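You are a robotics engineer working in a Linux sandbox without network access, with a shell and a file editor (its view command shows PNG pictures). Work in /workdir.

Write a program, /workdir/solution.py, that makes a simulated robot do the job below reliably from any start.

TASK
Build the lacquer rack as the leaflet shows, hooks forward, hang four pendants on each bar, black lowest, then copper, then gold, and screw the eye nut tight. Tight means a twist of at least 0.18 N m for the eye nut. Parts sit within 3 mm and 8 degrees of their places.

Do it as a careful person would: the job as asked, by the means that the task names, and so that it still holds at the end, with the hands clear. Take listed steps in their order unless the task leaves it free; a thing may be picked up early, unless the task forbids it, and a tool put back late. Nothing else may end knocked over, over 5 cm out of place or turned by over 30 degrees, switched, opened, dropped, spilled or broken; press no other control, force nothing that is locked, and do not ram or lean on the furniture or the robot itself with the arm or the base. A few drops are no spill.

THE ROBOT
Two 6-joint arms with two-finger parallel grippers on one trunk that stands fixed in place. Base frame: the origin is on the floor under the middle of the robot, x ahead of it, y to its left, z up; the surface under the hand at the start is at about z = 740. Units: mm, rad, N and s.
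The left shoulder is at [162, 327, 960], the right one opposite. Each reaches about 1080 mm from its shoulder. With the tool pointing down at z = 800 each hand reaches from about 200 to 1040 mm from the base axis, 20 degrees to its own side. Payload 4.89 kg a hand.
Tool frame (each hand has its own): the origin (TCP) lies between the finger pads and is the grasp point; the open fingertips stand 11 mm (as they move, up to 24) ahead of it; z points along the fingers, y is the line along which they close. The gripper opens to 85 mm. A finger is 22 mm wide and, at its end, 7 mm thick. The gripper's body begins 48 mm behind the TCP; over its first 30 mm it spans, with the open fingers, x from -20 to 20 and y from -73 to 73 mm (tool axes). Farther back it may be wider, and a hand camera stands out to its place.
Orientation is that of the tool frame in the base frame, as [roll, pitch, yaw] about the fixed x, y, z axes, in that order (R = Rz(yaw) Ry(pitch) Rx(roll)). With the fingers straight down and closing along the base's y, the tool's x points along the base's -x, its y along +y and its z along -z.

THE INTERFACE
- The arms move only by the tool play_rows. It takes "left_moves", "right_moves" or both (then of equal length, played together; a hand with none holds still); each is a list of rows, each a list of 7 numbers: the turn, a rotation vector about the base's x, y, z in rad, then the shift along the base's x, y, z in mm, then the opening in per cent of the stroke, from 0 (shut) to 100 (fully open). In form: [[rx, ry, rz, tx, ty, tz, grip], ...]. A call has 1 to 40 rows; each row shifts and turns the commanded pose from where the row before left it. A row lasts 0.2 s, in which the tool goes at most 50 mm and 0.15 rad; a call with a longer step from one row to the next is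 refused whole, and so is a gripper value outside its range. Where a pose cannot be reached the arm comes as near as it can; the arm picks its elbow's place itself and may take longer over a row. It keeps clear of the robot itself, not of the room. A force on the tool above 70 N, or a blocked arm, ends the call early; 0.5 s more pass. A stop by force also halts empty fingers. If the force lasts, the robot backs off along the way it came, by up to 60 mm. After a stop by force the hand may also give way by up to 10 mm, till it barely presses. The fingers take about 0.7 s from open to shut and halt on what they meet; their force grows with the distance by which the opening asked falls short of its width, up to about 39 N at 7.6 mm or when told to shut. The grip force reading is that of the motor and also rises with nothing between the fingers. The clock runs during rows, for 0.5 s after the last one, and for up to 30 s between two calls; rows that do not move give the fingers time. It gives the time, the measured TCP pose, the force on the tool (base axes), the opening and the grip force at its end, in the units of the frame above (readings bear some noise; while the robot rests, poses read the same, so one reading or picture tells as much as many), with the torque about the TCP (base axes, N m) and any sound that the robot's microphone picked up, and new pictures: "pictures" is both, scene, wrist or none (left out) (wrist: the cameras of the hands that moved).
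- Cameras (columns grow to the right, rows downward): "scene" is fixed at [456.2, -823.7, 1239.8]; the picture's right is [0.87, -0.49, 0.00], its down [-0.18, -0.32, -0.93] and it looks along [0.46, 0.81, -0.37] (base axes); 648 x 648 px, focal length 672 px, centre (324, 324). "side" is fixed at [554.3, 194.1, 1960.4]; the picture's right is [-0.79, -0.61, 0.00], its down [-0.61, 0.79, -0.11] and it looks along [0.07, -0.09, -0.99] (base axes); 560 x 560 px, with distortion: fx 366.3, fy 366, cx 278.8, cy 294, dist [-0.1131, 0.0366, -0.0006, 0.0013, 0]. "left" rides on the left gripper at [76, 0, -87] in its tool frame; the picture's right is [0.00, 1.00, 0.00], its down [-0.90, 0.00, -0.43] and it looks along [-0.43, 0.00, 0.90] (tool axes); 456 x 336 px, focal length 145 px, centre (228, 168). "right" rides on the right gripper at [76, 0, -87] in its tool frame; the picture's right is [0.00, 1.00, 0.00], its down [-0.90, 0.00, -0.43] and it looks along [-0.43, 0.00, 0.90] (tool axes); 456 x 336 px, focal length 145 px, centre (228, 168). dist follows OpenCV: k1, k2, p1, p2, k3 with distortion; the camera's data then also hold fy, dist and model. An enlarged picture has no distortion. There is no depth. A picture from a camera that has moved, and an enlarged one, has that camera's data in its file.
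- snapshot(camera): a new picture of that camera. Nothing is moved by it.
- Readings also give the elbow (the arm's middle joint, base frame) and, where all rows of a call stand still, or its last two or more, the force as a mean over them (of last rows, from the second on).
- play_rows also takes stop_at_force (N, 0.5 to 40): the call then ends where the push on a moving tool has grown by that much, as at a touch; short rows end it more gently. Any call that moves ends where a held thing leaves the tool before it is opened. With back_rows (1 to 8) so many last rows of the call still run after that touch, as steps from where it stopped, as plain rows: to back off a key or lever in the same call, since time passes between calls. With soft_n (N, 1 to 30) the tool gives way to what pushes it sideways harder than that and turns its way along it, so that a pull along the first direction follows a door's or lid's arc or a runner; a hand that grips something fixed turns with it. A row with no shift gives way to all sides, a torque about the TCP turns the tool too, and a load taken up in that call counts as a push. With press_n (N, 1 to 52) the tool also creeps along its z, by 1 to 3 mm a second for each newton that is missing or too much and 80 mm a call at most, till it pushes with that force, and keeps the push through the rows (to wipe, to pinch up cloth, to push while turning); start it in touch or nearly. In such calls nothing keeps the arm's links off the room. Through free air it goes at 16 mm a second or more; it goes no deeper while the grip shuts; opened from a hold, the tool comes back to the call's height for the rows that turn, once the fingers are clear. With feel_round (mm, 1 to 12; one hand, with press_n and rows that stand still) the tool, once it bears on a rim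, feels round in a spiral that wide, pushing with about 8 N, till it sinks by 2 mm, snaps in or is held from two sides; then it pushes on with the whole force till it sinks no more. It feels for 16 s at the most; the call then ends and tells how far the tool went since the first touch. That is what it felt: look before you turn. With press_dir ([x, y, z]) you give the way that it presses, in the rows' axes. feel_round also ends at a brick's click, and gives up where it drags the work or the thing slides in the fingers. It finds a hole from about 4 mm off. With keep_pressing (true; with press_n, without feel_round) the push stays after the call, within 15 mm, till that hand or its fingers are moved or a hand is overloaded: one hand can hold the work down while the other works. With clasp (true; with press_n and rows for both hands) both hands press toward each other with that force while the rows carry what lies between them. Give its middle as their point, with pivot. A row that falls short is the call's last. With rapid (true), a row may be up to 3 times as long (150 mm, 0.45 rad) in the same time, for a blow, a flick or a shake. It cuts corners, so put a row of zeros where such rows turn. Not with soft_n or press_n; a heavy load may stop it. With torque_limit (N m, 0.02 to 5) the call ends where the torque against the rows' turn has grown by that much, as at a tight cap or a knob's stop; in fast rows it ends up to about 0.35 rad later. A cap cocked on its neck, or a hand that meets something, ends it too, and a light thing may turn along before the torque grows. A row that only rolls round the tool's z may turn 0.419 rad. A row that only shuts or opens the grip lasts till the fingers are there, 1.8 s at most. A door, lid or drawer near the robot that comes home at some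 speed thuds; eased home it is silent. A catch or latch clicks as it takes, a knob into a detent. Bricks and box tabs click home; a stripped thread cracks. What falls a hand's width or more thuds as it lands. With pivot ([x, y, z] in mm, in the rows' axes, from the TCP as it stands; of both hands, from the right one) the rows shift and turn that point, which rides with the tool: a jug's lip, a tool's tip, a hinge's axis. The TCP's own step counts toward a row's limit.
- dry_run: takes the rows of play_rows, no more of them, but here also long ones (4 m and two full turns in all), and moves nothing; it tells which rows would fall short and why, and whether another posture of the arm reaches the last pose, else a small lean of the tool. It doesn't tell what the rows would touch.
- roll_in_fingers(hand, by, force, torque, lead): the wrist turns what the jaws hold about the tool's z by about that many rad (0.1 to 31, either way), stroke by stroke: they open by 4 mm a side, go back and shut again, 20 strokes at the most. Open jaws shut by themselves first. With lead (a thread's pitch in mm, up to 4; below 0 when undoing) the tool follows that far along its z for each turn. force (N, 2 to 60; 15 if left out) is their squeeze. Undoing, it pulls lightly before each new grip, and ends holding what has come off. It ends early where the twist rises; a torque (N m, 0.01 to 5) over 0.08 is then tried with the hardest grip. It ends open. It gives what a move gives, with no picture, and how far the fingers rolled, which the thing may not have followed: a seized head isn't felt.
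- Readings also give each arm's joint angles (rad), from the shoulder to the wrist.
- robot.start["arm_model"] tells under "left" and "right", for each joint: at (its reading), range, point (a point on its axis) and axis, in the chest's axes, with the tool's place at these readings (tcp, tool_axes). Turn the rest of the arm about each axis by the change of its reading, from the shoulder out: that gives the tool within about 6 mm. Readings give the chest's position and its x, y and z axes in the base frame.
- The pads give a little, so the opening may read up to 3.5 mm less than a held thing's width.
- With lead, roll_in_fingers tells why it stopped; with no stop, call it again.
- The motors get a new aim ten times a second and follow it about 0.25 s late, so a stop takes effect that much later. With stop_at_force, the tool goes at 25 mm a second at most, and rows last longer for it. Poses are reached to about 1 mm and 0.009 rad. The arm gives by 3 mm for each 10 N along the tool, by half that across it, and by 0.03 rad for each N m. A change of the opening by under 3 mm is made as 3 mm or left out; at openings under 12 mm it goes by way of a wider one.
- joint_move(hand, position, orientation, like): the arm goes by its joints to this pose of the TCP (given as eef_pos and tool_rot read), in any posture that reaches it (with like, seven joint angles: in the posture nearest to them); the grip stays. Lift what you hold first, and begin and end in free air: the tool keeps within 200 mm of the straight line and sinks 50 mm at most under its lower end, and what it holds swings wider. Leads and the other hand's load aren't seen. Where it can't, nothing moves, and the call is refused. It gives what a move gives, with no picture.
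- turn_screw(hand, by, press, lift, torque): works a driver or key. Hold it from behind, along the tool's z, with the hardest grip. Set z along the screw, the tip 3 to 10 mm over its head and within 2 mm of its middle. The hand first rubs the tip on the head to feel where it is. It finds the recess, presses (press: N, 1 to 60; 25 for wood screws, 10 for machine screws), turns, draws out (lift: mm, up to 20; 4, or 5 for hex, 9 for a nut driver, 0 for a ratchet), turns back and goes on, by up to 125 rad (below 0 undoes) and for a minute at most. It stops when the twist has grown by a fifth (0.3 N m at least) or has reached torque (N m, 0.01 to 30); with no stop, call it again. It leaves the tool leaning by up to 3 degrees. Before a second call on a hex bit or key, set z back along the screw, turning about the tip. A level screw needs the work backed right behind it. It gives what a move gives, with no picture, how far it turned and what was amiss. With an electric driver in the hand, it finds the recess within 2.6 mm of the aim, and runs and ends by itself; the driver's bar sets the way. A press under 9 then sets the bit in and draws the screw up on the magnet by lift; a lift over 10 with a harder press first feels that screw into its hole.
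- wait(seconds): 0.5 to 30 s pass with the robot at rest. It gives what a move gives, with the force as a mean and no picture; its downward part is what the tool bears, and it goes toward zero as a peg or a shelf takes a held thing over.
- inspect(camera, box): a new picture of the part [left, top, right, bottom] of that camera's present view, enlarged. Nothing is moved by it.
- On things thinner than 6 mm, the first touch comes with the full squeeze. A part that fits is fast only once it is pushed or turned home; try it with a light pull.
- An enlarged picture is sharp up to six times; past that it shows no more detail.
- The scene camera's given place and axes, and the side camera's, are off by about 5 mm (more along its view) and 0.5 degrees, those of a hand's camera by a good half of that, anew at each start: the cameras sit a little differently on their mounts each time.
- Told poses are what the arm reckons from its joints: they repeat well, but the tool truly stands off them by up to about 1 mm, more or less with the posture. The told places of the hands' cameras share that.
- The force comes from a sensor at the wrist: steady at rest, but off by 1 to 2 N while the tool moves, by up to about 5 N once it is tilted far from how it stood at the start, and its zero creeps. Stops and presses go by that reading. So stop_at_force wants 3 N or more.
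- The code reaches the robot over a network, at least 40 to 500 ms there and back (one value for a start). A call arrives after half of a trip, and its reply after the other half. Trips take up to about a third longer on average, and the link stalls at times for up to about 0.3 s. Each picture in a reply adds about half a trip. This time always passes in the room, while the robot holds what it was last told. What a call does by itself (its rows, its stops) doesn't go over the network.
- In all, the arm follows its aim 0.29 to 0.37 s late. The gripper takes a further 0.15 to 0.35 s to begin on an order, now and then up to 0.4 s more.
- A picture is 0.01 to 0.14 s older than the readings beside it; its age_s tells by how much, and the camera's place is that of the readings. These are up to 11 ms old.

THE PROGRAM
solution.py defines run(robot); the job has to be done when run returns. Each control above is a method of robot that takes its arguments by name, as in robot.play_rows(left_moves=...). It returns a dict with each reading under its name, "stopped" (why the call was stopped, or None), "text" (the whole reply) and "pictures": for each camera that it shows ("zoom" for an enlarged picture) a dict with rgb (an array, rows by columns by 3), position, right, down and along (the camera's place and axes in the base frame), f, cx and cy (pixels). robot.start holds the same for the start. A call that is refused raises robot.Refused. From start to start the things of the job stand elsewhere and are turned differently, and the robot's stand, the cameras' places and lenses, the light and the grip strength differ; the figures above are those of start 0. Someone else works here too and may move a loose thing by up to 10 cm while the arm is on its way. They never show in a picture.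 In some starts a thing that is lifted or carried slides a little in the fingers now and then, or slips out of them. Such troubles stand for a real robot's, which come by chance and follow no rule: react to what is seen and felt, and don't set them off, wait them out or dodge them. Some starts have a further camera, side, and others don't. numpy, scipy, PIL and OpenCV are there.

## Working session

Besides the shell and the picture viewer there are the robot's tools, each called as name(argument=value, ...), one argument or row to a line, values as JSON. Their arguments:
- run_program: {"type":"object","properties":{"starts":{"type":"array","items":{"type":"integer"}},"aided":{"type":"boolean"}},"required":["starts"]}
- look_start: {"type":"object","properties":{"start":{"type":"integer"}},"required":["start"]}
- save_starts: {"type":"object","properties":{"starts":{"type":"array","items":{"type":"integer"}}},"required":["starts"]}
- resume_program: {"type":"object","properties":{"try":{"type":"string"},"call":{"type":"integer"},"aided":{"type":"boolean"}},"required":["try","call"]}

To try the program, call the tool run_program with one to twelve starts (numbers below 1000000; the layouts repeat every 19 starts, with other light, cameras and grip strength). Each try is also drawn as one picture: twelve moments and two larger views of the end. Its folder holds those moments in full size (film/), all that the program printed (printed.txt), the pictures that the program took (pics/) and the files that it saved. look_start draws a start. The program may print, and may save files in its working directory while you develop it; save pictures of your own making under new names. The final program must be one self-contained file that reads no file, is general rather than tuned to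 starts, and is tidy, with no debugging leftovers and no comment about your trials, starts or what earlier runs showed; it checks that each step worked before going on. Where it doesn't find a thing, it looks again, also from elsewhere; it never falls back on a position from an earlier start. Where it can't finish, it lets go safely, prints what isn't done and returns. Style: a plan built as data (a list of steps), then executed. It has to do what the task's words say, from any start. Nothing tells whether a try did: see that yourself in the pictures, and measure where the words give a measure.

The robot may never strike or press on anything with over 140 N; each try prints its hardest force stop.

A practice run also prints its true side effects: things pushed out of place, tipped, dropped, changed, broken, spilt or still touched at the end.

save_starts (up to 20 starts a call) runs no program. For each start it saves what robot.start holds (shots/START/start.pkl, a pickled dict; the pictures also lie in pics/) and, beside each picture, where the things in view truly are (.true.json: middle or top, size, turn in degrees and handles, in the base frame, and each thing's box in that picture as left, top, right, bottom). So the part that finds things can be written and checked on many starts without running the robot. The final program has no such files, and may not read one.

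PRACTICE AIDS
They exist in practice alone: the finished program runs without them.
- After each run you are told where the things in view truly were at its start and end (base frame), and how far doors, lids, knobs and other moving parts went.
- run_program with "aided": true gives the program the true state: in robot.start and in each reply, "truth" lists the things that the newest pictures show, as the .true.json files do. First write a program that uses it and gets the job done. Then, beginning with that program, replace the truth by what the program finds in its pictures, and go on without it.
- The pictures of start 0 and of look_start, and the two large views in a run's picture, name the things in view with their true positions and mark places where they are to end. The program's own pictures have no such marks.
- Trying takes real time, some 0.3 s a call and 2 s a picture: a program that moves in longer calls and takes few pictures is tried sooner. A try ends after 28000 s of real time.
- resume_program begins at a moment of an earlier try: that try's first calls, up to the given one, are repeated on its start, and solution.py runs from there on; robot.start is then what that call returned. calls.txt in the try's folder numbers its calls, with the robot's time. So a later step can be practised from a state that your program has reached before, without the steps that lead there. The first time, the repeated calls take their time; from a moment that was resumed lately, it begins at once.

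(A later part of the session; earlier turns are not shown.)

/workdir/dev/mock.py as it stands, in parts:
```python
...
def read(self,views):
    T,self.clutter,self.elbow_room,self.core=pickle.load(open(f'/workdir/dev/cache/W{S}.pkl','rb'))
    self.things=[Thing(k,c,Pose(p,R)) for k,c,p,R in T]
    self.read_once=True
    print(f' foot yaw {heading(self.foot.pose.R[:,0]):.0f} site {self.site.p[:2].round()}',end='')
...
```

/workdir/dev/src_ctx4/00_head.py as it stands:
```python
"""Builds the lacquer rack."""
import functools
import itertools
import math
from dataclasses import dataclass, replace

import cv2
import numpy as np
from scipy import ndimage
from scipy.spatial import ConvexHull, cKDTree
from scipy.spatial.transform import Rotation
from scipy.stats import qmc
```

```bash
cd /workdir; python3 -m pyflakes --version 2>&1; cat dev/mock.py | head -150
```

```text
python3.13: No module named pyflakes
"""offline planner test with perfect perception: python3 dev/mock.py LAYOUT..."""
exec(open('/workdir/dev/common.py').read())
class Fake:
    class Refused(Exception): pass
    def __init__(s,n):
        s.start=shot(n); s.s=dict(s.start,pictures={},stopped=None); s.P={h:tpose(s.s,h) for h in HANDS}; s.n=0; s.job=None
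    def play_rows(s,**kw):
        s.n+=1; s.s['stopped']=None; n=0
        for h in HANDS:
            P=s.P[h]; rows=kw.get(h+'_moves',[])
            assert len(rows)<=40
            for r in rows:
                assert np.linalg.norm(r[3:6])<=50 and np.linalg.norm(r[:3])<=.15,r
                P=P.nudged(np.r_[r[3:6],r[:3]])
                if arm_posture(h,P,.1) is None: print('   NO IK',h,P.p.round(),P.R[:,2].round(2))
            if rows:
                g=rows[-1][6]*.85; s.s[h+'_finger_gap']=g if g>0 else (s.move.grip.width or 22); n=len(rows)
            if 'feel_round' in kw and rows: P=P+-9*Z
            s.P[h]=P; s.s[h+'_eef_pos']=P.p.tolist(); s.s[h+'_tool_rot']=Rotation.from_matrix(P.R).as_euler('xyz').tolist()
        if kw.get('stop_at_force')==5: s.s['stopped']='touch'
        s.s['time']+=1.3+.2*n*(2 if 'stop_at_force' in kw else 1); return dict(s.s)
    def roll_in_fingers(s,hand,**kw):
        s.P[hand]=s.P[hand]+-5*Z; s.s[hand+'_eef_pos']=s.P[hand].p.tolist(); s.s['time']+=200; return dict(s.s,stopped='twist')
def survey(self):
    for p in LOOKOUTS[:1]: self.move_both({h:lookout(h,p) for h in HANDS})
    if self.world.things:
        pickle.dump([(t.kind,t.colour,t.pose.p,t.pose.R,t.seat and t.seat.p) for t in self.world.things],open(f'/tmp/stuck{S}.pkl','wb')); raise SystemExit('RESURVEY')
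    self.surveys+=1
    return []
def read(self,views):
    T,self.clutter,self.elbow_room,self.core=pickle.load(open(f'/workdir/dev/cache/W{S}.pkl','rb'))
    self.things=[Thing(k,c,Pose(p,R)) for k,c,p,R in T]
    self.read_once=True
    print(f' foot yaw {heading(self.foot.pose.R[:,0]):.0f} site {self.site.p[:2].round()}',end='')
Job.survey=survey; World.read=read
import os
Arm.look=lambda s,*a,**k: type('V',(),dict(camera=s.pose@s.mount))
fit=lambda shape,colour,pose,*a,**k: Fit(pose,1,1,100)
def examine(self,thing):
    t=R.move.target
    thing.pose=flat(*t.p[:2],77) if t.R[2,2]>.9 and thing.kind=='nut' and R.move.origin.R[2,2]<.9 else t
    self.world.things.append(thing); return True
Job.examine=examine
best_spin=lambda views,kind,colour,pose,*a: Fit(pose,1,1,100)
_pick=Job.approach
def pick(self,move):
    R.move=move; t=move.thing; at=t.pose@move.twin@move.grip.pose; lv=([i for i,L in enumerate(GRIPS[t.kind]) if any(g is move.grip for g in L)]+['DRAG'])[0]
    if lv=='DRAG': move.origin=t.pose; print(' RAKE',end='')
    if VERB or ALL and t.kind!='pendant' and (lv or move.score<12): print(f"  {t.name} ({t.pose.p[0]:.0f},{t.pose.p[1]:.0f}) {move.hand[0]} L{lv} w{move.grip.width} lean{angle(at.R[:,2],-Z):.0f}>{heading(at.R[:,2]):.0f} s{move.score:.0f}"+('' if lv==0 else f" -> ({move.target.p[0]:.0f},{move.target.p[1]:.0f})"),end=';')
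    return _pick(self,move)
Job.approach=pick
_moved=Job.see_moved
def moved(self,move):
    t=move.target
    if move.thing.kind=='pendant' and any(g is move.grip for g in GRIPS['pendant'][2]):
        n=t.R[:,0]*np.sign(t.R[2,0]); move.target=Pose((*t.p[:2],TABLE+1.5),turn(np.cross(n,Z)+1e-9,angle(n,Z))@t.R)
    return _moved(self,move)
Job.see_moved=moved
_route=Space.route
def route(self,start,goal,gap,load=None,*a):
    r=_route(self,start,goal,gap,load,*a)
    if r is None and (a[0]<10 or not getattr(route,'n',0)): route.n=getattr(route,'n',0)+1; print(' (tight route)' if a[0]>10 else ' (felt route)',end='')
    elif r is not None: route.n=0
    else:
        print('\n  NOROUTE',self.hand,gap,[ (chart(self.hand,p)[:3].round(),np.degrees(chart(self.hand,p)[3:]).round(),round(self.room(p,gap,load),1),why(self,p,gap)) for p in (start,goal)])
    return r
Space.route=route
_tr=Trouble.__init__
def tr(self,*a):
    w=JOB.world; pickle.dump([(t.kind,t.colour,t.pose.p,t.pose.R,t.seat and t.seat.p) for t in w.things],open(f'/tmp/stuck{S}.pkl','wb'))
    raise SystemExit('TROUBLE '+a[0]+f' rack {len(w.rack)}')
Trouble.__init__=tr
_ji=Job.__init__
def ji(self,r):
    global JOB; JOB=self; _ji(self,r)
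Job.__init__=ji
if '-d' in sys.argv:
    rng=np.random.default_rng(int(os.environ.get('SEED',0))); _fp=Job.fit_part; _done={}
    def fit_part(self,kind,colour,seat):
        if kind!='pendant' or any(t.seat is seat for t in self.world.things): return _fp(self,kind,colour,seat)
        w=self.world; t=[t for t in w.loose if (t.kind,t.colour)==(kind,colour)][0]; old=t.pose
        while True:
            up=rng.random()<.25; p=w.foot.pose@vec(rng.uniform(-60,110),rng.uniform(-160,160),0) if '-n' in sys.argv else w.foot.pose.p+(rng.uniform(-130,260),rng.uniform(-330,330),0)
            t.pose=flat(*p[:2],rng.uniform(0,360))@(Pose(25*Z,turn(X,rng.uniform(0,360))) if up else RESTS['pendant'][0].pose)
            if w.foot.shape.coloured[0].distance(w.foot.pose.inverse()@(p+8*Z))<0: t.pose=t.pose+16.5*Z
            if w.free_round(p[None])[0]>40 and all(o.shape.distance(o.pose.inverse()@(t.pose@t.shape.skin),3)>0 for o in w.things if o is not t): break
        others=[o for o in w.loose if (o.kind,o.colour)==(kind,colour) and o is not t]; t0=time.time(); start=t.pose.p[:2].round()
        for o in others: o.colour='x'
        n=0; Trouble.__init__=_tr
        try:
            while not _fp(self,kind,colour,seat):
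                n+=1
                if n>5: raise Trouble('LOOP')
            print(f" {'U' if up else 'F'}{n}/{time.time()-t0:.0f}s",end='',flush=True)
        except Trouble as e:
            print(f"\n  FAIL {colour} y{seat.p[1]:.0f} {'U' if up else 'F'}{n} from {start} rel {(w.foot.pose.inverse()@t.pose.p).round()} now {t.pose.p.round()} up{t.pose.R[2].round(2)} {time.time()-t0:.0f}s: {e}",flush=True)
            pickle.dump([(t.kind,t.colour,t.pose.p,t.pose.R,t.seat and t.seat.p) for t in w.things],open(f'/tmp/stuck{S}.pkl','wb'))
            t.pose,t.seat=w.foot.pose@seat,seat; self.carrying=None
            for h in HANDS: R.P[h]=home(h); R.play_rows()
            for a in self.arms.values(): a.readings.update(R.s)
        Trouble.__init__=tr
        for o in others: o.colour=colour
        return True
    Job.fit_part=fit_part
if '-k' in sys.argv:
    rng=np.random.default_rng(int(os.environ.get('SEED',0))); _fp=Job.fit_part; REP=int(os.environ.get('REP',3)); KINDS=os.environ.get('KINDS','bar sleeve nut').split()
    import copy
    def fit_part(self,kind,colour,seat):
        if kind not in KINDS or any(t.seat is seat for t in self.world.things): return _fp(self,kind,colour,seat)
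        w=self.world
        if getattr(self,'_done',None) is seat: return _fp(self,kind,colour,seat)
        self._done=seat; saved=[(t,t.pose,t.seat) for t in w.things]
        for rep in range(REP*(3 if kind=='nut' else 1)):
            t=[t for t in w.loose if t.kind==kind][0]
            while True:
                k=rng.integers(len(RESTS[kind])); p=w.foot.pose.p+(rng.uniform(-130,420),rng.uniform(-400,400),0)
                t.pose=flat(*p[:2],rng.uniform(0,360))@RESTS[kind][k].pose; sk=t.pose@t.shape.skin
                if w.free_round(sk).min()>8 and all(o.shape.distance(o.pose.inverse()@sk,3)>0 and t.shape.distance(t.pose.inverse()@(o.pose@o.shape.skin),3)>0 for o in w.things if o is not t): break
            others=[o for o in w.loose if o.kind==kind and o is not t]; t0=time.time(); start=t.pose
            for o in others: o.colour='x'
            n=0; Trouble.__init__=_tr
            try:
                while not _fp(self,kind,colour,seat):
                    n+=1
                    if n>5: raise Trouble('LOOP')
                print(f" {kind[0]}{k}:{n}/{time.time()-t0:.0f}s",end='',flush=True)
            except Trouble as e:
                tag=f'{S}{kind[0]}{len(w.rack)}{rep}'
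                print(f"\n  FAIL {tag} rest{k} n{n} from {start.p.round()} yaw {heading(start.R[:,1]):.0f} now {t.pose.p.round()} up{t.pose.R[2].round(2)} {time.time()-t0:.0f}s: {e}",flush=True)
                pickle.dump([(o.kind,o.colour,o.pose.p,o.pose.R,o.seat and o.seat.p) for o in w.things],open(f'/tmp/stuck{tag}.pkl','wb'))
            self.carrying=None; self.tight=False
            for h in HANDS: R.P[h]=home(h); R.play_rows()
            for a in self.arms.values(): a.readings.update(R.s)
            Trouble.__init__=tr
            for o in others: o.colour=colour
            w.things=[o for o,*_ in saved]
            for o,p,s in saved: o.pose,o.seat,o.sure=p,s,True
        return _fp(self,kind,colour,seat)
    Job.fit_part=fit_part
VERB='-v' in sys.argv; ALL='-a' in sys.argv
for S in [int(a) for a in sys.argv[1:] if a[0]!='-']:
    t=time.time(); R=Fake(S); print(f'{S}:',end='')
    try: run(R)
    except SystemExit as e: print(e)
    print(f'   [{R.n} calls, sim {R.s["time"]:.0f} s, cpu {time.time()-t:.0f} s]',flush=True)
```

```bash
cd /workdir; export OMP_NUM_THREADS=1 OPENBLAS_NUM_THREADS=1; (python3 dev/mock.py 1 2 11 > /tmp/m1.txt 2>&1 &) ; python3 - <<'E'
import ast,glob,difflib
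def u(d): return ast.unparse(ast.parse(''.join(open(f).read() for f in sorted(glob.glob(d+'/*.py'))))).splitlines()
a,b=u('dev/src_ctx11b'),u('dev/src')
for l in difflib.unified_diff(a,b,lineterm='',n=0): print(l[:330])
E
cat dev/src/*.py | awk 'length>120' | wc -l
```

```text
--- 
+++ 
@@ -294,2 +294,2 @@
-        glare = self.rgb[..., :2] > 243
-        colours[..., :2] = np.where(glare & (self.rgb[..., 2:] < 225), np.maximum(colours[..., :2], 0), colours[..., :2])
+        burnt_out = (self.rgb[..., :2] > 243) & (self.rgb[..., 2:] < 225)
+        colours[..., :2] = np.where(burnt_out, np.maximum(colours[..., :2], 0), colours[..., :2])
@@ -320 +320,2 @@
-        np.maximum.at(picture, tuple(np.rint(pixels[inside]).astype(int).T[::-1]), np.linalg.norm(points[inside] - self.camera.p, axis=1))
+        columns, rows = np.rint(pixels[inside]).astype(int).T
+        np.maximum.at(picture, (rows, columns), np.linalg.norm(points[inside] - self.camera.p, axis=1))
@@ -469 +470,2 @@
-            gathered.append(np.c_[peak @ steps / (peak.sum(1) + 1e-09), table[np.arange(len(best)), best], coloured, slopes])
+            miss = peak @ steps / (peak.sum(1) + 1e-09)
+            gathered.append(np.c_[miss, table[np.arange(len(best)), best], coloured, slopes])
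@@ -479 +481 @@
-        result = Fit(start.nudged(offset @ free), hits[coloured].mean(), hits[~coloured].sum() / (np.sum(~coloured) + 5) / 0.6, int(coloured.sum()), min(((part.sum() + 5) / (len(part) + 10) for part in each)))
+        result = Fit(start.nudged(offset @ free), match=hits[coloured].mean(), count=int(coloured.sum()), extra=hits[~coloured].sum() / (np.sum(~coloured) + 5) / 0.6, worst=min(((part.sum() + 5) / (len(part) + 10) for part in each)))
@@ -482 +484 @@
-BENCH = np.stack(np.meshgrid(np.arange(200, 1200, CELL), np.arange(-660, 660, CELL), [TABLE], indexing='ij'), -1)[:, :, 0]
+BENCH = np.array([[(x, y, TABLE) for y in np.arange(-660, 660, CELL)] for x in np.arange(200, 1200, CELL)])
@@ -493 +495,2 @@
-    return Rest(Pose((0, 0, 1.5 + PENDANT_RADIUS * math.sin(math.radians(slope))), turn(Y, slope - 90)), 30, (0, 180), False)
+    height = 1.5 + PENDANT_RADIUS * math.sin(math.radians(slope))
+    return Rest(Pose(height * Z, turn(Y, slope - 90)), 30, (0, 180), False)
@@ -531 +534,2 @@
-        steep = shown * (1 - sample(view.silhouette(bodies, 2), pixels)) * np.abs(unit(points - view.camera.p)[..., 2]) ** 4
+        shown = shown * (1 - sample(view.silhouette(bodies, 2), pixels))
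+        steep = shown * np.abs(unit(points - view.camera.p)[..., 2]) ** 4
@@ -613 +617 @@
-    """Whether a fit stays out of the bench and of some other things, and touches one of them or is clear enough without."""
+    """Whether a fit stays out of the bench and some other things, and touches one of them or is very clear."""
@@ -661,0 +666,4 @@
+    def part(self):
+        return (self.kind, self.colour)
+
+    @property
@@ -684 +692,2 @@
-            depth, steep, hidden = (np.linalg.norm(rays, axis=-1), unit(rays)[..., 2] < -0.55, sample(known, np.rint(pixels)))
+            depth, steep = (np.linalg.norm(rays, axis=-1), unit(rays)[..., 2] < -0.55)
+            hidden = sample(known, np.rint(pixels))
@@ -744 +753,2 @@
-        return [(kind, colour) for kind, colour, count in KIT if sum((thing.colour == colour for thing in self.all(kind))) < count]
+        found = collections.Counter((thing.part for thing in self.things))
+        return [(kind, colour) for kind, colour, count in KIT if found[kind, colour] < count]
@@ -751 +761,4 @@
-        return next((slot for slot in self.slots() if thing.kind == 'pendant' and np.linalg.norm(slot.p - thing.pose.p) < 8 and (abs(slot.R[:, 0] @ thing.pose.R[:, 0]) > 0.9)), None)
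+        for slot in self.slots() if thing.kind == 'pendant' else ():
+            if np.linalg.norm(slot.p - thing.pose.p) < 8 and abs(slot.R[:, 0] @ thing.pose.R[:, 0]) > 0.9:
+                return slot
+        return None
@@ -770 +783,2 @@
-        return Shape([self.site @ WORK_AREA, np.vstack([pose @ (PLATE * (1, 1, 3)) for pose in (self.foot.pose, self.site)])])
+        way = np.vstack([pose @ (PLATE * (1, 1, 3)) for pose in (self.foot.pose, self.site)])
+        return Shape([self.site @ WORK_AREA, way])
@@ -789 +803,2 @@
-        on_plate = self.foot.shape.coloured[0].distance(self.foot.pose.inverse() @ vec(*thing.middle[:2], TABLE + 8)) < 0
+        below = self.foot.pose.inverse() @ vec(*thing.middle[:2], TABLE + 8)
+        on_plate = self.foot.shape.coloured[0].distance(below) < 0
@@ -804,2 +819,2 @@
-        for kind, colour, count in KIT:
-            for found in search(views, kind, colour, self.bench, 4 * count, (), RESTS[kind][:1]) if kind != 'pendant' else ():
+        for kind, colour, count in (part for part in KIT if part[0] != 'pendant'):
+            for found in search(views, kind, colour, self.bench, 4 * count, (), RESTS[kind][:1]):
@@ -807 +822,2 @@
-                if found.match > GOOD_MATCH and (kind, colour) in self.lacking() and (not any((overlap(other, thing) for other in self.things))):
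+                is_wanted = found.match > GOOD_MATCH and thing.part in self.lacking()
+                if is_wanted and (not any((overlap(other, thing) for other in self.things))):
@@ -812 +828,4 @@
-        self.decoys = {colour: cluttered & ndimage.binary_dilation(top_view(views, like(*shades(colour)[-1]), 8) > 0.2, iterations=4) for _, colour, _ in KIT}
+        self.decoys = {}
+        for _, colour, _ in KIT:
+            coloured = top_view(views, like(*shades(colour)[-1]), 8) > 0.2
+            self.decoys[colour] = cluttered & ndimage.binary_dilation(coloured, iterations=4)
@@ -816 +835,2 @@
-        return top_view(views, not_wood, 22, [thing.pose @ piece.corners for thing in self.things for piece in thing.shape.pieces])
+        bodies = [thing.pose @ piece.corners for thing in self.things for piece in thing.shape.pieces]
+        return top_view(views, not_wood, 22, bodies)
@@ -842,2 +862,3 @@
-        self.lost, self.searched = ([thing for thing in old if (thing.kind, thing.colour) in missing] for old in (self.lost, self.searched))
-        self.things, self.lost = ([thing for thing in self.things if thing not in gone], gone + self.lost)
+        self.lost = gone + [thing for thing in self.lost if thing.part in missing]
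+        self.searched = [thing for thing in self.searched if thing.part in missing]
+        self.things = [thing for thing in self.things if thing not in gone]
@@ -854 +875,2 @@
-        found.append(best_spin(views, kind, colour, suspect.pose, resting_freedoms(kind, suspect.pose, 2.0, True), others))
+        free = resting_freedoms(kind, suspect.pose, 2.0, True)
+        found.append(best_spin(views, kind, colour, suspect.pose, free, others))
@@ -860 +882,2 @@
-            if one.match >= FAIR_MATCH and one.worst >= 0.25 and (one.count >= 130) and self.is_new((thing := Thing(kind, colour, one.pose))):
+            thing = Thing(kind, colour, one.pose)
+            if one.match >= FAIR_MATCH and one.worst >= 0.25 and (one.count >= 130) and self.is_new(thing):
@@ -875 +898 @@
-            if (thing.kind, thing.colour) == (kind, colour):
+            if thing.part == (kind, colour):
@@ -877 +900,2 @@
-        poses += [self.foot.pose @ Pose(30 * X) @ RESTS[kind][0].pose] + [one.pose for one in found if one.match <= GOOD_MATCH]
+        poses.append(self.foot.pose @ Pose(30 * X) @ RESTS[kind][0].pose)
+        poses += [one.pose for one in found if one.match <= GOOD_MATCH]
@@ -882 +906 @@
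-        return sum((other.name == suspect.name and np.linalg.norm((other.middle - suspect.middle)[:2]) < 30 for other in self.searched))
+        return sum((other.part == suspect.part and np.linalg.norm((other.middle - suspect.middle)[:2]) < 30 for other in self.searched))
@@ -920 +944,2 @@
-    return np.maximum(np.linalg.norm((b - a)[..., :3], axis=-1) / ROW_SHIFT, np.linalg.norm((b - a)[..., 3:], axis=-1) / ROW_TURN)
+    shift, swing = (np.linalg.norm((b - a)[..., :3], axis=-1), np.linalg.norm((b - a)[..., 3:], axis=-1))
+    return np.maximum(shift / ROW_SHIFT, swing / ROW_TURN)
@@ -1000 +1025 @@
-        queue = [(rows_between(a, places[i]) + to_go[i], i, [tuple(a)]) for i in range(first_out, first_out + len(ways_out))]
+        queue = [(rows_between(a, place) + to_go[i], i, [tuple(a)]) for i, place in enumerate(ways_out, first_out)]
@@ -1058,2 +1083,2 @@
-ROLLS = (0, 180)
-GRIPS = {'foot': [[grip_at((0, 0, 70), tool(yaw, lean), 10, width, 36, width - 8 + (lean - 40) / 4) for yaw, width in ((90, 8), (-90, 8), (0, 16), (180, 16)) for lean in (40, 48)]], 'sleeve': [[grip_at((0, 0, 36), tool(0, lean, roll), depth, 26, 42, cost) for lean, roll, depth, cost in ((40, 0, 10, 0), (48, 0, 10, 2), (54, 180,
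+ROLLS, SIDES, INNER_HOOKS = ((0, 180), (90, -90), HOOKS[:2])
+GRIPS = {'foot': [[grip_at((0, 0, 70), tool(yaw, lean), 10, width, 36, width - 8 + (lean - 40) / 4) for yaw, width in ((90, 8), (-90, 8), (0, 16), (180, 16)) for lean in (40, 48)]], 'sleeve': [[grip_at((0, 0, 36), tool(0, lean, roll), depth, 26, 42, cost) for lean, roll, depth, cost in ((40, 0, 10, 0), (48, 0, 10, 2), (54, 180,
@@ -1072 +1097 @@
-    """The grips of a level that come from above and clear the bench, when a thing rests with a direction of its frame up."""
+    """The grips of a level that come from above and clear the bench, with a direction of the thing's frame up."""
@@ -1212 +1237 @@
-        """The turns in which a move can leave the thing for a grip of a level, each with the turn that it then takes."""
+        """The turns in which a move can leave the thing for a grip of a level, each with the rest that follows."""
@@ -1226,0 +1252,2 @@
+        if level >= len(GRIPS[self.kind]):
+            return None
@@ -1334 +1361,2 @@
-        return self.look(thing.pose @ thing.shape.corners, margin, COARSE_PIXEL if thing.kind == 'pendant' else FINE_PIXEL)
+        pixel = COARSE_PIXEL if thing.kind == 'pendant' else FINE_PIXEL
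+        return self.look(thing.pose @ thing.shape.corners, margin, pixel)
@@ -1443 +1471 @@
-        found = clearly_best(*(fit(thing.shape, thing.colour, thing.pose, views, scale * free, others) for scale in (1, 3)))
+        found = clearly_best(fit(thing.shape, thing.colour, thing.pose, views, free, others), fit(thing.shape, thing.colour, thing.pose, views, 3 * free, others))
@@ -1502,3 +1530,4 @@
-                    eye = (pose @ NOMINAL_MOUNT).p
-                    hidden = np.any([shape.hides(at, eye, place + circle(15, count=6)) for shape, at in others] + [[False] * 6], 0)
-                    choices[hand].append((60 * hidden.mean() + lean / 3 + distance / 8 + abs(yaw) / 20, eye - place, pose))
+                    eye, spots = ((pose @ NOMINAL_MOUNT).p, place + circle(15, count=6))
+                    hidden = np.any([shape.hides(at, eye, spots) for shape, at in others] + [[False] * 6], 0)
+                    cost = 60 * hidden.mean() + lean / 3 + distance / 8 + abs(yaw) / 20
+                    choices[hand].append((cost, eye - place, pose))
@@ -1510 +1539,2 @@
-            *_, pose = min(choices[hand], key=lambda choice: choice[0] - min([45] + [angle(choice[1], ray) for ray in rays]))
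+            costs = [cost - min([45] + [angle(eye, ray) for ray in rays]) for cost, eye, _ in choices[hand]]
+            *_, pose = choices[hand][np.argmin(costs)]
@@ -1536,2 +1566,3 @@
-            yaws = sorted(range(-30, 100, 10), key=lambda yaw: abs(yaw - 45) / 100 - abs(turn(Z, -SIDE[hand] * yaw)[:, 0] @ foot.R[:, 0]))
-            poses = [Pose(foot.p + turn(Z, -SIDE[hand] * yaw) @ (-120, 0, 270), tool(-SIDE[hand] * yaw, 45)) for yaw in yaws]
+            yaws = [-SIDE[hand] * yaw for yaw in range(-30, 100, 10)]
+            yaws.sort(key=lambda yaw: abs(yaw + 45 * SIDE[hand]) / 100 - abs(turn(Z, yaw)[:, 0] @ foot.R[:, 0]))
+            poses = [Pose(foot.p + turn(Z, yaw) @ (-120, 0, 270), tool(yaw, 45)) for yaw in yaws]
@@ -1586 +1617 @@
-            raise Trouble(f'the fingers missed the {thing.name}' if arrived else f'something is in the way at the {thing.name}')
+            raise Trouble(f"the fingers {('missed' if arrived else 'met something before')} the {thing.name}")
@@ -1624 +1655 @@
-        """Moves one of some things, or else what blocks it, to a free place where it is easier to take, if that can be done."""
+        """Moves one of some things, or else what blocks it, to where it is easier to take. Tells whether it could."""
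@@ -1627,3 +1658,4 @@
-        for group, goal, avoid, snug in ((things, seat, (), False), (beside, None, things, False), (things, seat, (), True)):
-            for level, thing in itertools.product((1, 2, 3), sorted(group, key=lambda thing: thing.pose.p[0])):
-                if level < len(GRIPS[thing.kind]) and (move := Planner(self.world, thing, goal).relocation(level, avoid, snug)):
+        ways = ((things, seat, (), False), (beside, None, things, False), (things, seat, (), True))
+        for (group, goal, avoid, snug), level in itertools.product(ways, (1, 2, 3)):
+            for thing in sorted(group, key=lambda thing: thing.pose.p[0]):
+                if (move := Planner(self.world, thing, goal).relocation(level, avoid, snug)):
@@ -1665 +1697,2 @@
-        bar = min((bar for bar in self.world.rack if bar.kind == 'bar'), key=lambda bar: abs(bar.pose.p[2] - move.target.p[2]))
+        bars = [thing for thing in self.world.rack if thing.kind == 'bar']
+        bar = min(bars, key=lambda bar: abs(bar.pose.p[2] - move.target.p[2]))
@@ -1671 +1704,2 @@
-        found = fit(bar.shape, bar.colour, bar.pose, [view], freedoms(bar.pose.R, rx=1.5, rz=0.5, y=0.5), self.world.around(bar))
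+        free = freedoms(bar.pose.R, rx=1.5, rz=0.5, y=0.5)
+        found = fit(bar.shape, bar.colour, bar.pose, [view], free, self.world.around(bar))
@@ -1782 +1816 @@
-        loose = [thing for thing in self.world.loose if (thing.kind, thing.colour) == (kind, colour)]
+        loose = [thing for thing in self.world.loose if thing.part == (kind, colour)]
@@ -1793 +1827 @@
-        thing, fitter = (move.thing, {'sleeve': self.thread, 'bar': self.thread, 'pendant': self.hang, 'nut': self.screw}[kind])
+        thing, fitter = (move.thing, {'pendant': self.hang, 'nut': self.screw}.get(kind, self.thread))
0
```

```bash
cd /workdir; cat dev/src/00_head.py dev/src/80_job.py | head -330
```

```text
"""Builds the lacquer rack."""
import collections
import contextlib
import functools
import heapq
import itertools
import math
from dataclasses import dataclass, field, replace

import cv2
import numpy as np
from scipy import ndimage
from scipy.spatial import ConvexHull, cKDTree
from scipy.spatial.transform import Rotation
from scipy.stats import qmc



# ---------------------------------------------------------------- the job

TIGHT = 0.28
TRIES = 12
# How far a thing may be from its seat and still count as seated, in the form of `freedoms`.
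PLAY = {"sleeve": dict(x=1.5, y=1.5, z=1.5), "bar": dict(x=0.7, y=0.7, z=1.5, rx=1, rz=1),
        "pendant": dict(x=1.5, y=1.5, z=2.5, rx=2, ry=3, rz=4), "nut": dict(x=0.7, y=0.7, z=3)}


class Job:
    """Carries out the steps of the plan."""

    def __init__(self, robot):
        readings = dict(robot.start)
        self.arms = {hand: Arm(robot, hand, readings) for hand in HANDS}
        self.world, self.surveys = World(), 0
        self.carrying = None   # the move whose thing is in a hand
        self.begun = {}        # kind and colour for each seat to which a thing has been taken
        self.tight = False

    # ------------------------------------------------ getting about

    def space(self, hand, without=None):
        return Space(self.world, hand, self.arms[OTHER[hand]].pose, without)

    def travel(self, arm, goal, opening=None, first=(), move=None):
        """Takes a free way to a pose after some fixed first poses, with the thing of a move in the hand or empty.

        Where the only way brushes the clutter, the hand feels its way along it."""
        gap = arm.gap if opening is None else opening
        load, start = move and Load(move.thing.shape, move.held), (arm.pose, *first)[-1]
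        for world, margin in (self.world, TRAVEL_ROOM), (self.world, TRAVEL_ROOM / 3), (self.world.pared, TRAVEL_ROOM):
            space = Space(world, arm.hand, self.arms[OTHER[arm.hand]].pose, move and move.thing)
            if way := space.route(start, goal, gap, load, margin):
                break
        else:
            raise Trouble(f"there is no free way for the {arm.hand} hand")
        if opening is not None:
            arm.opening = opening
        if world is self.world:
            arm.go([*first, *way])
        elif arm.feel([*first, *way], 12):
            raise Trouble(f"the {arm.hand} hand has met something")

    def park(self, hand):
        arm = self.arms[hand]
        if np.linalg.norm(arm.pose.p - home(hand).p) > 15:
            try:
                self.travel(arm, home(hand))
            except Trouble:
                self.back_out(arm)
                self.travel(arm, home(hand))

    def back_out(self, arm):
        """Feels a way out for a hand that has no planned one."""
        space, here = self.space(arm.hand), arm.pose
        shifts = [80 * (Z + X), 80 * (Z + SIDE[arm.hand] * Y), 120 * Z, -100 * here.R[:, 2]]
        arm.feel([here + max(shifts, key=lambda shift: space.along([here + shift / 4, here + shift], arm.gap))], 10)

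    def move_both(self, poses):
        rows = {hand: self.arms[hand].rows([poses[hand]]) for hand in HANDS}
        length = max(map(len, rows.values()))
        moves = {f"{hand}_moves": rows[hand] + [self.arms[hand].row()] * (length - len(rows[hand])) for hand in HANDS}
        if stopped := self.arms["left"].call("play_rows", **moves):
            raise Trouble(f"the hands didn't get to their lookouts: {stopped}")

    # ------------------------------------------------ looking

    def survey(self):
        """Views of the whole bench by both hands, from other places each time."""
        shift = LOOKOUT_SHIFTS[self.surveys % len(LOOKOUT_SHIFTS)]
        self.surveys += 1
        views = {hand: [] for hand in HANDS}
        for arm in self.arms.values():
            arm.opening = STROKE
        for place in LOOKOUTS:
            self.move_both({hand: lookout(hand, place, shift) for hand in HANDS})
            for hand, arm in self.arms.items():
                if arm.calibration < 0.75:
                    arm.calibrate()
                views[hand].append(arm.view((85, 0, 370, 210)))
        for place in LOOKOUTS[-2], LOOKOUTS[0]:
            self.move_both({hand: lookout(hand, place) for hand in HANDS})
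        for hand, arm in self.arms.items():
            arm.bench = bench_colour(views[hand])
            for view in views[hand]:
                view.camera, view.bench = view.hand_pose @ arm.mount, arm.bench
        return views["left"] + views["right"]

    def see_resting(self, arm, thing, spread=3.0):
        """Measures a thing that rests on the bench or in its slot, and tells whether it is there."""
        in_slot, others = self.world.slot_of(thing), self.world.around(thing)
        free = slot_freedoms(thing.pose) if in_slot else resting_freedoms(thing.kind, thing.pose, spread)
        views = [arm.look_at(thing, 10 + 2 * spread)]
        found = fit(thing.shape, thing.colour, thing.pose, views, free, others)
        if thing.kind == "pendant" and not in_slot:
            found = clearly_best(found, best_spin(views, thing.kind, thing.colour, found.pose, free / 2, others))
        if found.match >= FAIR_MATCH:
            thing.pose = levelled("nut", found.pose) if thing.kind == "nut" else found.pose
        return found.match >= (POOR_MATCH if thing.kind == "pendant" else FAIR_MATCH)

    def see_held(self, move):
        """Measures where a thing sits between the fingers now; it may have slid."""
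        arm, thing = self.arms[move.hand], move.thing
        if not self.holds(move):
            raise Trouble(f"the {thing.name} has left the fingers")
        thing.pose = arm.pose @ move.held
        views, others = [arm.look_at(thing, 16)], self.world.around(thing)
        free = sliding = freedoms(arm.pose.R, x=1.5, z=1.5, ry=2.5)
        if thing.kind in ROUND_AXIS:
            free = np.vstack([free, freedoms(thing.pose.R, **{"r" + ROUND_AXIS[thing.kind]: 3})])
        found = clearly_best(fit(thing.shape, thing.colour, thing.pose, views, free, others),
                             fit(thing.shape, thing.colour, thing.pose, views, 3 * free, others))
        if thing.kind == "pendant":
            found = clearly_best(found, best_spin(views, thing.kind, thing.colour, found.pose, sliding, others))
        if found.match >= POOR_MATCH:
            thing.pose, move.held = found.pose, arm.pose.inverse() @ found.pose

    def see_post(self, arm, thing):
        """How far the post's top stands from where it is believed to be."""
        foot = self.world.foot
        view = arm.look(foot.pose @ box((-8, 8), (-8, 8), (POST_TOP - 25, STUD_TOP)))
        others = [(other.shape, other.pose) for other in {thing, *self.world.rack} - {foot}]
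        across = unit(np.cross(Z, foot.pose.p - view.camera.p))
        free = np.array([np.r_[1.5 * across, 0, 0, 0], np.r_[0.7 * Z, 0, 0, 0]])
        found = fit(SHAPES["post"], "steel", foot.pose, [view], free, others)
        return (found.pose.p - foot.pose.p) * (1, 1, 0) * (found.match > 0.25)

    def see_seated(self, thing, seat, views, least):
        """Enters a thing in the rack if the views show it at a seat, and takes it off if they show it gone."""
        pose = self.world.foot.pose @ seat
        fitter = functools.partial(best_spin, views, "nut", "gold", pose) if thing.kind == "nut" else \
            functools.partial(fit, thing.shape, thing.colour, pose, views)
        thing.pose = pose
        found = fitter(freedoms(pose.R, **PLAY[thing.kind]), self.world.around(thing))
        thing.sure = found.match >= least or bool(thing.seat) and found.count < 40
        thing.pose, thing.seat = (found.pose, seat) if thing.sure else (pose, None)
        return thing.sure

    def examine(self, suspect):
        """Enters a thing as it lies, if one is seen at a suspect's place or can be made out from there."""
        for _ in range(3):
            thing = self.world.identify(self.view_round(suspect), suspect)
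            if thing is None:
                break
            if np.linalg.norm(thing.middle - suspect.middle) < 35:
                self.world.things.append(thing)
                return True
            suspect = thing
        return False

    def look_for(self, part, views):
        """Examines the places where a missing part may be, those first that have been searched least."""
        world = self.world
        suspects = world.suspects(views, *part)
        for _ in range(min(len(suspects), 8)):
            suspect = min(suspects, key=world.searches)
            if self.examine(suspect):
                world.map_clutter(views)
                if part not in world.lacking():
                    return
            world.searched.append(suspect)

    def view_round(self, suspect):
        """Close views of a suspect's place from three sides."""
        world, place = self.world, vec(*suspect.middle[:2], TABLE + 22)
        others, choices = world.around(suspect), {hand: [] for hand in HANDS}
        for hand in HANDS:
            space = Space(world, hand, home(OTHER[hand]))
            for yaw, lean, distance in itertools.product(range(-150, 151, 30), (0, 15, 35), (110, 180)):
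                pose = backed(Pose(place, tool(yaw, lean)), distance)
                if space.room(pose, STROKE) >= TRAVEL_ROOM:
                    eye, spots = (pose @ NOMINAL_MOUNT).p, place + circle(15, count=6)
                    hidden = np.any([shape.hides(at, eye, spots) for shape, at in others] + [[False] * 6], 0)
                    cost = 60 * hidden.mean() + lean / 3 + distance / 8 + abs(yaw) / 20
                    choices[hand].append((cost, eye - place, pose))
        hand = max(HANDS, key=lambda hand: sum(cost < 45 for cost, *_ in choices[hand]) + 0.01 * len(choices[hand]))
        arm, views = self.arms[hand], []
        self.park(OTHER[hand])
        for _ in range(3 if choices[hand] else 0):
            rays = [view.camera.p - place for view in views]
            costs = [cost - min([45] + [angle(eye, ray) for ray in rays]) for cost, eye, _ in choices[hand]]
            *_, pose = choices[hand][np.argmin(costs)]
            self.travel(arm, pose, STROKE)
            views.append(arm.look(np.vstack([place + circle(85), suspect.pose @ suspect.shape.corners])))
        return views

    def measure_rack(self, spread=2.0):
        """Measures the foot and its post from both sides."""
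        foot, whole, close = self.world.foot, [], []
        for hand in sorted(HANDS, key=lambda hand: np.linalg.norm(self.arms[hand].pose.p - foot.pose.p)):
            arm, top = self.arms[hand], foot.pose @ box((-8, 8), (-8, 8), (POST_TOP - 30, STUD_TOP))
            self.park(OTHER[hand])
            self.travel(arm, backed(Pose(top.mean(0) + 45 * Z, tool(-45 * SIDE[hand], 30)), 70), 60)
            whole.append(arm.look(foot.pose @ foot.shape.corners, 10 + 2 * spread))
            close.append(arm.look(top, 10 + 2 * spread))
        stack = [(thing.shape, thing.pose) for thing in self.world.rack if thing is not foot]
        found = fit(foot.shape, foot.colour, foot.pose, whole, freedoms(x=spread, y=spread, rz=spread / 2), stack)
        post = fit(SHAPES["post"], "steel", found.pose, close, freedoms(x=1, y=1), stack)
        if found.match < 0.5:
            raise Trouble("the foot isn't where it should be")
        self.world.shift_rack(post.pose if post.match > 0.25 else found.pose)

    def view_rack(self):
        """A view of the whole rack by each hand, from the side."""
        foot, views = self.world.foot.pose, []
        for hand in HANDS:
            arm, space = self.arms[hand], Space(self.world, hand, home(OTHER[hand]))
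            yaws = [-SIDE[hand] * yaw for yaw in range(-30, 100, 10)]
            yaws.sort(key=lambda yaw: abs(yaw + 45 * SIDE[hand]) / 100 - abs(turn(Z, yaw)[:, 0] @ foot.R[:, 0]))
            poses = [Pose(foot.p + turn(Z, yaw) @ (-120, 0, 270), tool(yaw, 45)) for yaw in yaws]
            if pose := next((pose for pose in poses if space.room(pose, STROKE) >= TRAVEL_ROOM), None):
                self.park(OTHER[hand])
                self.travel(arm, pose, STROKE)
                views.append(arm.look(foot @ box((0, 20), (-140, 140), (PLATE_TOP, STUD_TOP))))
        return views

    def see_rack(self):
        """Looks at the seats where a thing may have come off, or on unchecked, and names what isn't there."""
        gone, views = [], self.view_rack() if self.begun else []
        for seat, (kind, colour) in self.begun.items():
            known = next((thing for thing in self.world.rack if thing.seat is seat), None)
            if not known or kind == "pendant" or kind == "nut" and not self.tight:
                thing = known or Thing(kind, colour, seat)
                if not self.see_seated(thing, seat, views, FAIR_MATCH):
                    gone.append(thing.name)
                elif not known:
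                    self.world.things.append(thing)
        return gone

    # ------------------------------------------------ picking up and putting down

    def holds(self, move):
        gap, width = self.arms[move.hand].gap, move.grip.width
        return abs(gap - width) < 3.5 if width else gap > 4

    def approach(self, move):
        """Brings the hand before a thing and measures it. Gives the tool's pose for the grip."""
        arm, thing = self.arms[move.hand], move.thing
        self.park(OTHER[move.hand])
        thing.pose, thing.sure = thing.pose @ move.twin, False
        planned = thing.pose
        self.travel(arm, backed(planned @ move.grip.pose, APPROACH), move.grip.opening)
        if not self.see_resting(arm, thing):
            raise Trouble(f"the {thing.name} isn't where it was")
        if thing.kind == "pendant" and angle(planned.R[:, 2], thing.pose.R[:, 2]) > 15:
            thing.sure = True
            raise Replan
        return thing.pose @ move.grip.pose

    def pick(self, move):
        arm, thing, grip = self.arms[move.hand], move.thing, move.grip
        at = self.approach(move)
        for way in [backed(at, APPROACH - 25), at], [at]:
            arm.feel(way + [at + -grip.sink * Z] * bool(grip.sink), 10)
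            if arrived := np.linalg.norm(arm.pose.p - at.p) < 2.5 + grip.sink:
                arm.set_opening(0)
                break
        if not arrived or not self.holds(move):
            arm.set_opening(grip.opening)
            arm.go([backed(at, APPROACH)], 0.5)
            raise Trouble(f"the fingers {'missed' if arrived else 'met something before'} the {thing.name}")
        move.held = grip.pose.inverse() + (at.p - arm.pose.p) @ at.R * (1, 0, 1)
        move.origin, self.carrying = thing.pose, move

    def carry(self, move, pose):
        arm = self.arms[move.hand]
        lift = max(0.0, move.origin.p[2] + move.lift - (arm.pose @ move.held).p[2])
        self.travel(arm, pose @ move.held.inverse(), first=[arm.pose + lift * Z] * bool(lift), move=move)

    def let_go(self, move):
        arm = self.arms[move.hand]
        move.thing.pose = arm.pose @ move.held
        arm.set_opening(move.grip.opening)
        self.carrying = None

    def set_down(self, move, pose):
        """Carries a thing to a pose on the bench or in a slot, and leaves it there."""
        arm, at = self.arms[move.hand], pose @ move.held.inverse()
        self.carry(move, pose + max(move.lift, 20) * Z)
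        arm.feel([at + -1.5 * Z], 10)
        if arm.pose.p[2] > at.p[2] + 8:
            arm.press(8, feel_round=4, press_dir=[0, 0, -1])
        arm.go([arm.pose + 0.7 * Z])
        self.let_go(move)
        arm.go([backed(arm.pose, APPROACH)])

    def see_moved(self, move):
        """Measures a thing that has been left on the bench."""
        arm, thing = self.arms[move.hand], move.thing
        thing.pose = move.target
        self.world.settle(thing)
        thing.sure = thing.kind != "nut" and self.see_resting(arm, thing, 4)
        if not thing.sure:
            self.world.things.remove(thing)
            if not self.examine(thing):
                raise Trouble(f"the {thing.name} didn't stay where it was put")

    def bring_nearer(self, things, seat=None):
        """Moves one of some things, or else what blocks it, to where it is easier to take. Tells whether it could."""
        middles = cKDTree([thing.middle for thing in things])
        beside = [other for other in self.world.loose if other not in things and not self.world.slot_of(other)
                  and middles.query(other.pose @ other.shape.skin)[0].min() < 100]
        ways = (things, seat, (), False), (beside, None, things, False), (things, seat, (), True)
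        for (group, goal, avoid, snug), level in itertools.product(ways, (1, 2, 3)):
            for thing in sorted(group, key=lambda thing: thing.pose.p[0]):
                if move := Planner(self.world, thing, goal).relocation(level, avoid, snug):
                    self.pick(move)
                    self.set_down(move, move.target)
                    self.see_moved(move)
                    return True
        return False
```

```bash
cd /workdir; cat dev/src/00_head.py dev/src/80_job.py | tail -n +331; sleep 100; cat /tmp/m1.txt
```

```text
    # ------------------------------------------------ fitting things to the rack

    def aim(self, move, aside):
        """Brings a thing near the stud and measures both. Gives the tool's poses over the stud and at the seat."""
        over, seat = way_in(move.thing.kind, move.target)
        self.carry(move, over + aside)
        self.see_held(move)
        shift = self.see_post(self.arms[move.hand], move.thing)
        return (over + shift) @ move.held.inverse(), (seat + shift) @ move.held.inverse()

    def thread(self, move):
        """Slides a sleeve or a bar down the post, or else takes it up again and tells so."""
        arm, thing = self.arms[move.hand], move.thing
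        over, seat = self.aim(move, move.target.R @ (-24, 0, 6) if thing.kind == "bar" else 3 * Z)
        arm.go([over + 2 * Z], 0.4)
        here = over
        for _ in range(3):
            arm.feel([here, Pose((*here.p[:2], seat.p[2] - 3), here.R)], 15)
            if arm.pose.p[2] < min(seat.p[2] + 9, over.p[2] - 24):
                self.let_go(move)
                arm.go([way_out(thing.kind, arm.pose)])
                return True
            if arm.pose.p[2] > over.p[2] - 28:
                arm.press(10, feel_round=4, press_dir=[0, 0, -1])
            here = arm.pose + -Z
        arm.go([Pose((*arm.pose.p[:2], over.p[2] + 20), arm.pose.R)], 0.2)
        return False

    def hang(self, move):
        """Hangs a pendant on its hook, or else backs off and tells so."""
        arm, foot = self.arms[move.hand], self.world.foot.pose
        bars = [thing for thing in self.world.rack if thing.kind == "bar"]
        bar = min(bars, key=lambda bar: abs(bar.pose.p[2] - move.target.p[2]))
        bar.pose = foot @ bar.seat
        hook = bar.pose.inverse() @ move.target
        self.carry(move, way_in("pendant", move.target)[0])
        self.see_held(move)
        view = arm.look(bar.pose @ hook @ box((-25, 15), (-90, 90), (10, 26)))
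        free = freedoms(bar.pose.R, rx=1.5, rz=0.5, y=0.5)
        found = fit(bar.shape, bar.colour, bar.pose, [view], free, self.world.around(bar))
        if found.match >= FAIR_MATCH:
            bar.pose = found.pose
        path = [pose @ move.held.inverse() for pose in way_in("pendant", Pose((bar.pose @ hook).p, move.target.R))]
        askew = angle(move.thing.pose.R[:, 2], Z)
        if askew > 35 or askew > 10 and self.space(move.hand, move.thing).along(path, move.grip.width) < 0:
            move.origin = move.origin @ Pose(R=move.target.R.T @ move.thing.pose.R)
            raise Trouble(f"the {move.thing.name} sits askew in the fingers")
        arm.feel(path, 8, 0.12)
        if np.linalg.norm(arm.pose.p - path[-1].p) > 5:
            arm.go([pose for pose in path[:0:-1] if pose.p[2] > arm.pose.p[2]] + path[:1], 0.2)
            return False
        self.let_go(move)
        arm.go([way_out("pendant", arm.pose)], 0.6)
        return True

    def screw(self, move):
        """Sets the nut on the stud and turns it down, or else takes it up again and tells so."""
        arm = self.arms[move.hand]
        over, _ = self.aim(move, 4 * Z - 16 * (move.target @ move.held.inverse()).R[:, 0])
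        arm.go([over + -2 * Z], 0.3)
        arm.press(8, feel_round=4)
        if arm.pose.p[2] > over.p[2] - 7:
            arm.go([over + 10 * Z], 0.3)
            return False
        self.wind(move)
        return True

    def wind(self, move):
        """Turns the nut till the twist rises, and lets it go."""
        arm, self.carrying = self.arms[move.hand], None
        for _ in range(8):
            if stopped := arm.call("roll_in_fingers", hand=move.hand, by=31, lead=1, torque=TIGHT, force=20):
                break
        self.let_go(move)
        self.tight = "twist" in (stopped or "") and move.thing.pose.p[2] < move.target.p[2] + 3
        arm.go([backed(arm.pose, APPROACH)])

    # ------------------------------------------------ steps

    def withdraw(self):
        """Puts back what a hand still holds, and takes both hands to where they wait."""
        if move := self.carrying:
            self.arms[move.hand].set_opening(0)
            if self.holds(move) and move.thing.kind != "foot":
                with contextlib.suppress(Trouble):
                    self.set_down(move, move.origin)
                    move.thing.sure = bool(self.world.slot_of(move.thing))
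            if self.carrying:
                self.let_go(move)
        for hand in HANDS:
            self.park(hand)
        return True

    def take_stock(self):
        """Empties the hands and finds out where everything is."""
        world = self.world
        if self.surveys:
            self.withdraw()
        views = self.survey()
        if world.is_read:
            world.follow_foot(views)
            if world.rack:
                self.measure_rack(3)
                self.see_rack()
            world.review(views)
            world.map_clutter(views)
        else:
            world.read(views)
            if world.lacking():
                views += self.survey()
                world.read(views)
            if not world.is_read:
                raise Trouble("the foot or the stands aren't in sight")
        for part in world.lacking():
            self.look_for(part, views)
        return True

    def clear_site(self):
        space = self.world.work_space
        in_the_way = [thing for thing in self.world.loose if space.distance(thing.pose @ thing.shape.skin) < 8]
        return not (in_the_way and self.bring_nearer(in_the_way))

    def fetch_foot(self):
        """Slides the foot to the site. It is heavy, so it is held low on its post and hardly leaves the bench."""
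        foot, site = self.world.foot, self.world.site
        if np.linalg.norm(foot.pose.p - site.p) < 35:
            if not foot.seat:
                self.measure_rack(8)
            foot.seat, foot.sure = Pose(), True
            return True
        move = Planner(self.world, foot, site).direct()
        if move is None:
            raise Trouble("no grip on the foot is free")
        self.pick(move)
        arm, lift = self.arms[move.hand], move.lift * Z
        there = arm.pose + (site.p - foot.pose.p)
        if stopped := arm.play(arm.rows([arm.pose + lift, there + lift], 0.17)):
            raise Trouble(f"the foot doesn't come along: {stopped}")
        arm.feel([Pose((*arm.pose.p[:2], there.p[2]), arm.pose.R)], 20)
        self.let_go(move)
        foot.pose = Pose((*foot.pose.p[:2], TABLE), site.R)
        arm.go([backed(arm.pose, APPROACH)])
        return False

    def lay_out(self):
        """Brings the parts nearer that an arm couldn't reach past the growing rack."""
        far = [thing for thing in self.world.loose if thing.kind in ("bar", "nut")
               and not Planner(self.world, thing).handy(thing.pose, least=6)]
        return not (far and self.bring_nearer(far))

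    def fit_part(self, kind, colour, seat):
        if any(thing.seat is seat for thing in self.world.things):
            return True
        loose = [thing for thing in self.world.loose if thing.part == (kind, colour)]
        if not loose:
            raise Trouble(f"no loose {kind} is in sight")
        moves = [move for thing in loose if (move := Planner(self.world, thing, self.world.foot.pose @ seat).direct())]
        if not moves:
            if not self.bring_nearer(loose, self.world.foot.pose @ seat):
                for thing in loose:
                    thing.sure = False
                raise Trouble(f"no grip on the {loose[0].name} is free")
            return False
        move = max(moves, key=lambda move: move.score)
        thing, fitter = move.thing, {"pendant": self.hang, "nut": self.screw}.get(kind, self.thread)
        self.pick(move)
        self.begun[seat] = kind, colour
        if not any(fitter(move) for _ in range(3)):
            raise Trouble(f"the {thing.name} doesn't go on")
        if self.tight:
            thing.seat, thing.sure = seat, True
        elif not self.see_seated(thing, seat, [self.arms[move.hand].look_at(thing, 20)], POOR_MATCH):
            raise Trouble(f"the {thing.name} isn't seen in its place")
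        return True

    def tighten(self):
        """Takes the nut on the stud again if it hasn't come tight yet."""
        if self.tight:
            return True
        nut = next(thing for thing in self.world.rack if thing.kind == "nut")
        picks = Planner(self.world, nut).best_picks(GRIPS["nut"][0])
        if not picks:
            raise Trouble("no grip on the nut is free")
        move = replace(picks[0], target=self.world.foot.pose @ nut.seat)
        self.pick(move)
        self.wind(move)
        if not self.tight:
            raise Trouble("the nut hasn't come tight")
        return True

    def check_rack(self):
        if gone := self.see_rack():
            raise Trouble(f"not seen on the rack: {', '.join(gone)}")
        return True


@dataclass(eq=False)
class Step:
    what: str
    action: object     # a method of Job; it tells whether the step is done, or has only come nearer
    arguments: tuple = ()
    needed: bool = True   # false for a step that only makes later ones easier


def make_plan():
    plan = [Step("find the parts", Job.take_stock),
            Step("clear the foot's way", Job.clear_site, needed=False),
            Step("slide the foot within reach", Job.fetch_foot),
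            Step("clear the bench round the foot", Job.clear_site, needed=False)]
    height = PLATE_TOP
    for tier, colour in enumerate(("black", "copper", "gold"), 1):
        plan.append(Step("lay the far parts within reach", Job.lay_out, needed=False))
        plan.append(Step(f"sleeve {tier}", Job.fit_part, ("sleeve", "white", Pose(height * Z))))
        height += SLEEVE_LENGTH
        plan.append(Step(f"bar {tier}", Job.fit_part, ("bar", "green", Pose(height * Z))))
        plan += [Step(f"{colour} pendant {number}", Job.fit_part, ("pendant", colour, Pose(HUNG + (0, y, height))))
                 for number, y in enumerate(HOOKS, 1)]
        height += HUB_HEIGHT
    return plan + [Step("eye nut", Job.fit_part, ("nut", "gold", Pose(height * Z))),
                   Step("tighten the nut", Job.tighten),
                   Step("check the rack", Job.check_rack),
                   Step("hands clear", Job.withdraw)]


def carry_out(job, plan):
    """Works through the plan, from its top again after any trouble, and gives the steps that stay undone."""
    tries, position = collections.Counter(), 0
    while position < len(plan):
        step = plan[position]
        if tries[step] >= TRIES and step.needed:
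            with contextlib.suppress(Trouble):
                job.withdraw()
            break
        try:
            if tries[step] >= TRIES or step.action(job, *step.arguments):
                position += 1
                continue
        except Replan:
            pass
        except (Trouble, ValueError, LookupError) as trouble:
            print(f"{step.what}: {trouble}")
            position = 0
        tries[step] += 1
    return plan[position:]


def run(robot):
    undone = carry_out(Job(robot), make_plan())
    print("Not done: " + ", ".join(step.what for step in undone) if undone else "The rack is built.")
1: foot yaw -176 site [ 570. -120.] (tight route) (felt route) (tight route) (felt route)The rack is built.
   [221 calls, sim 969 s, cpu 29 s]
2: foot yaw -150 site [ 496. -120.]The rack is built.
   [221 calls, sim 941 s, cpu 28 s]
11: foot yaw -176 site [570. -21.]The rack is built.
   [213 calls, sim 910 s, cpu 20 s]
```

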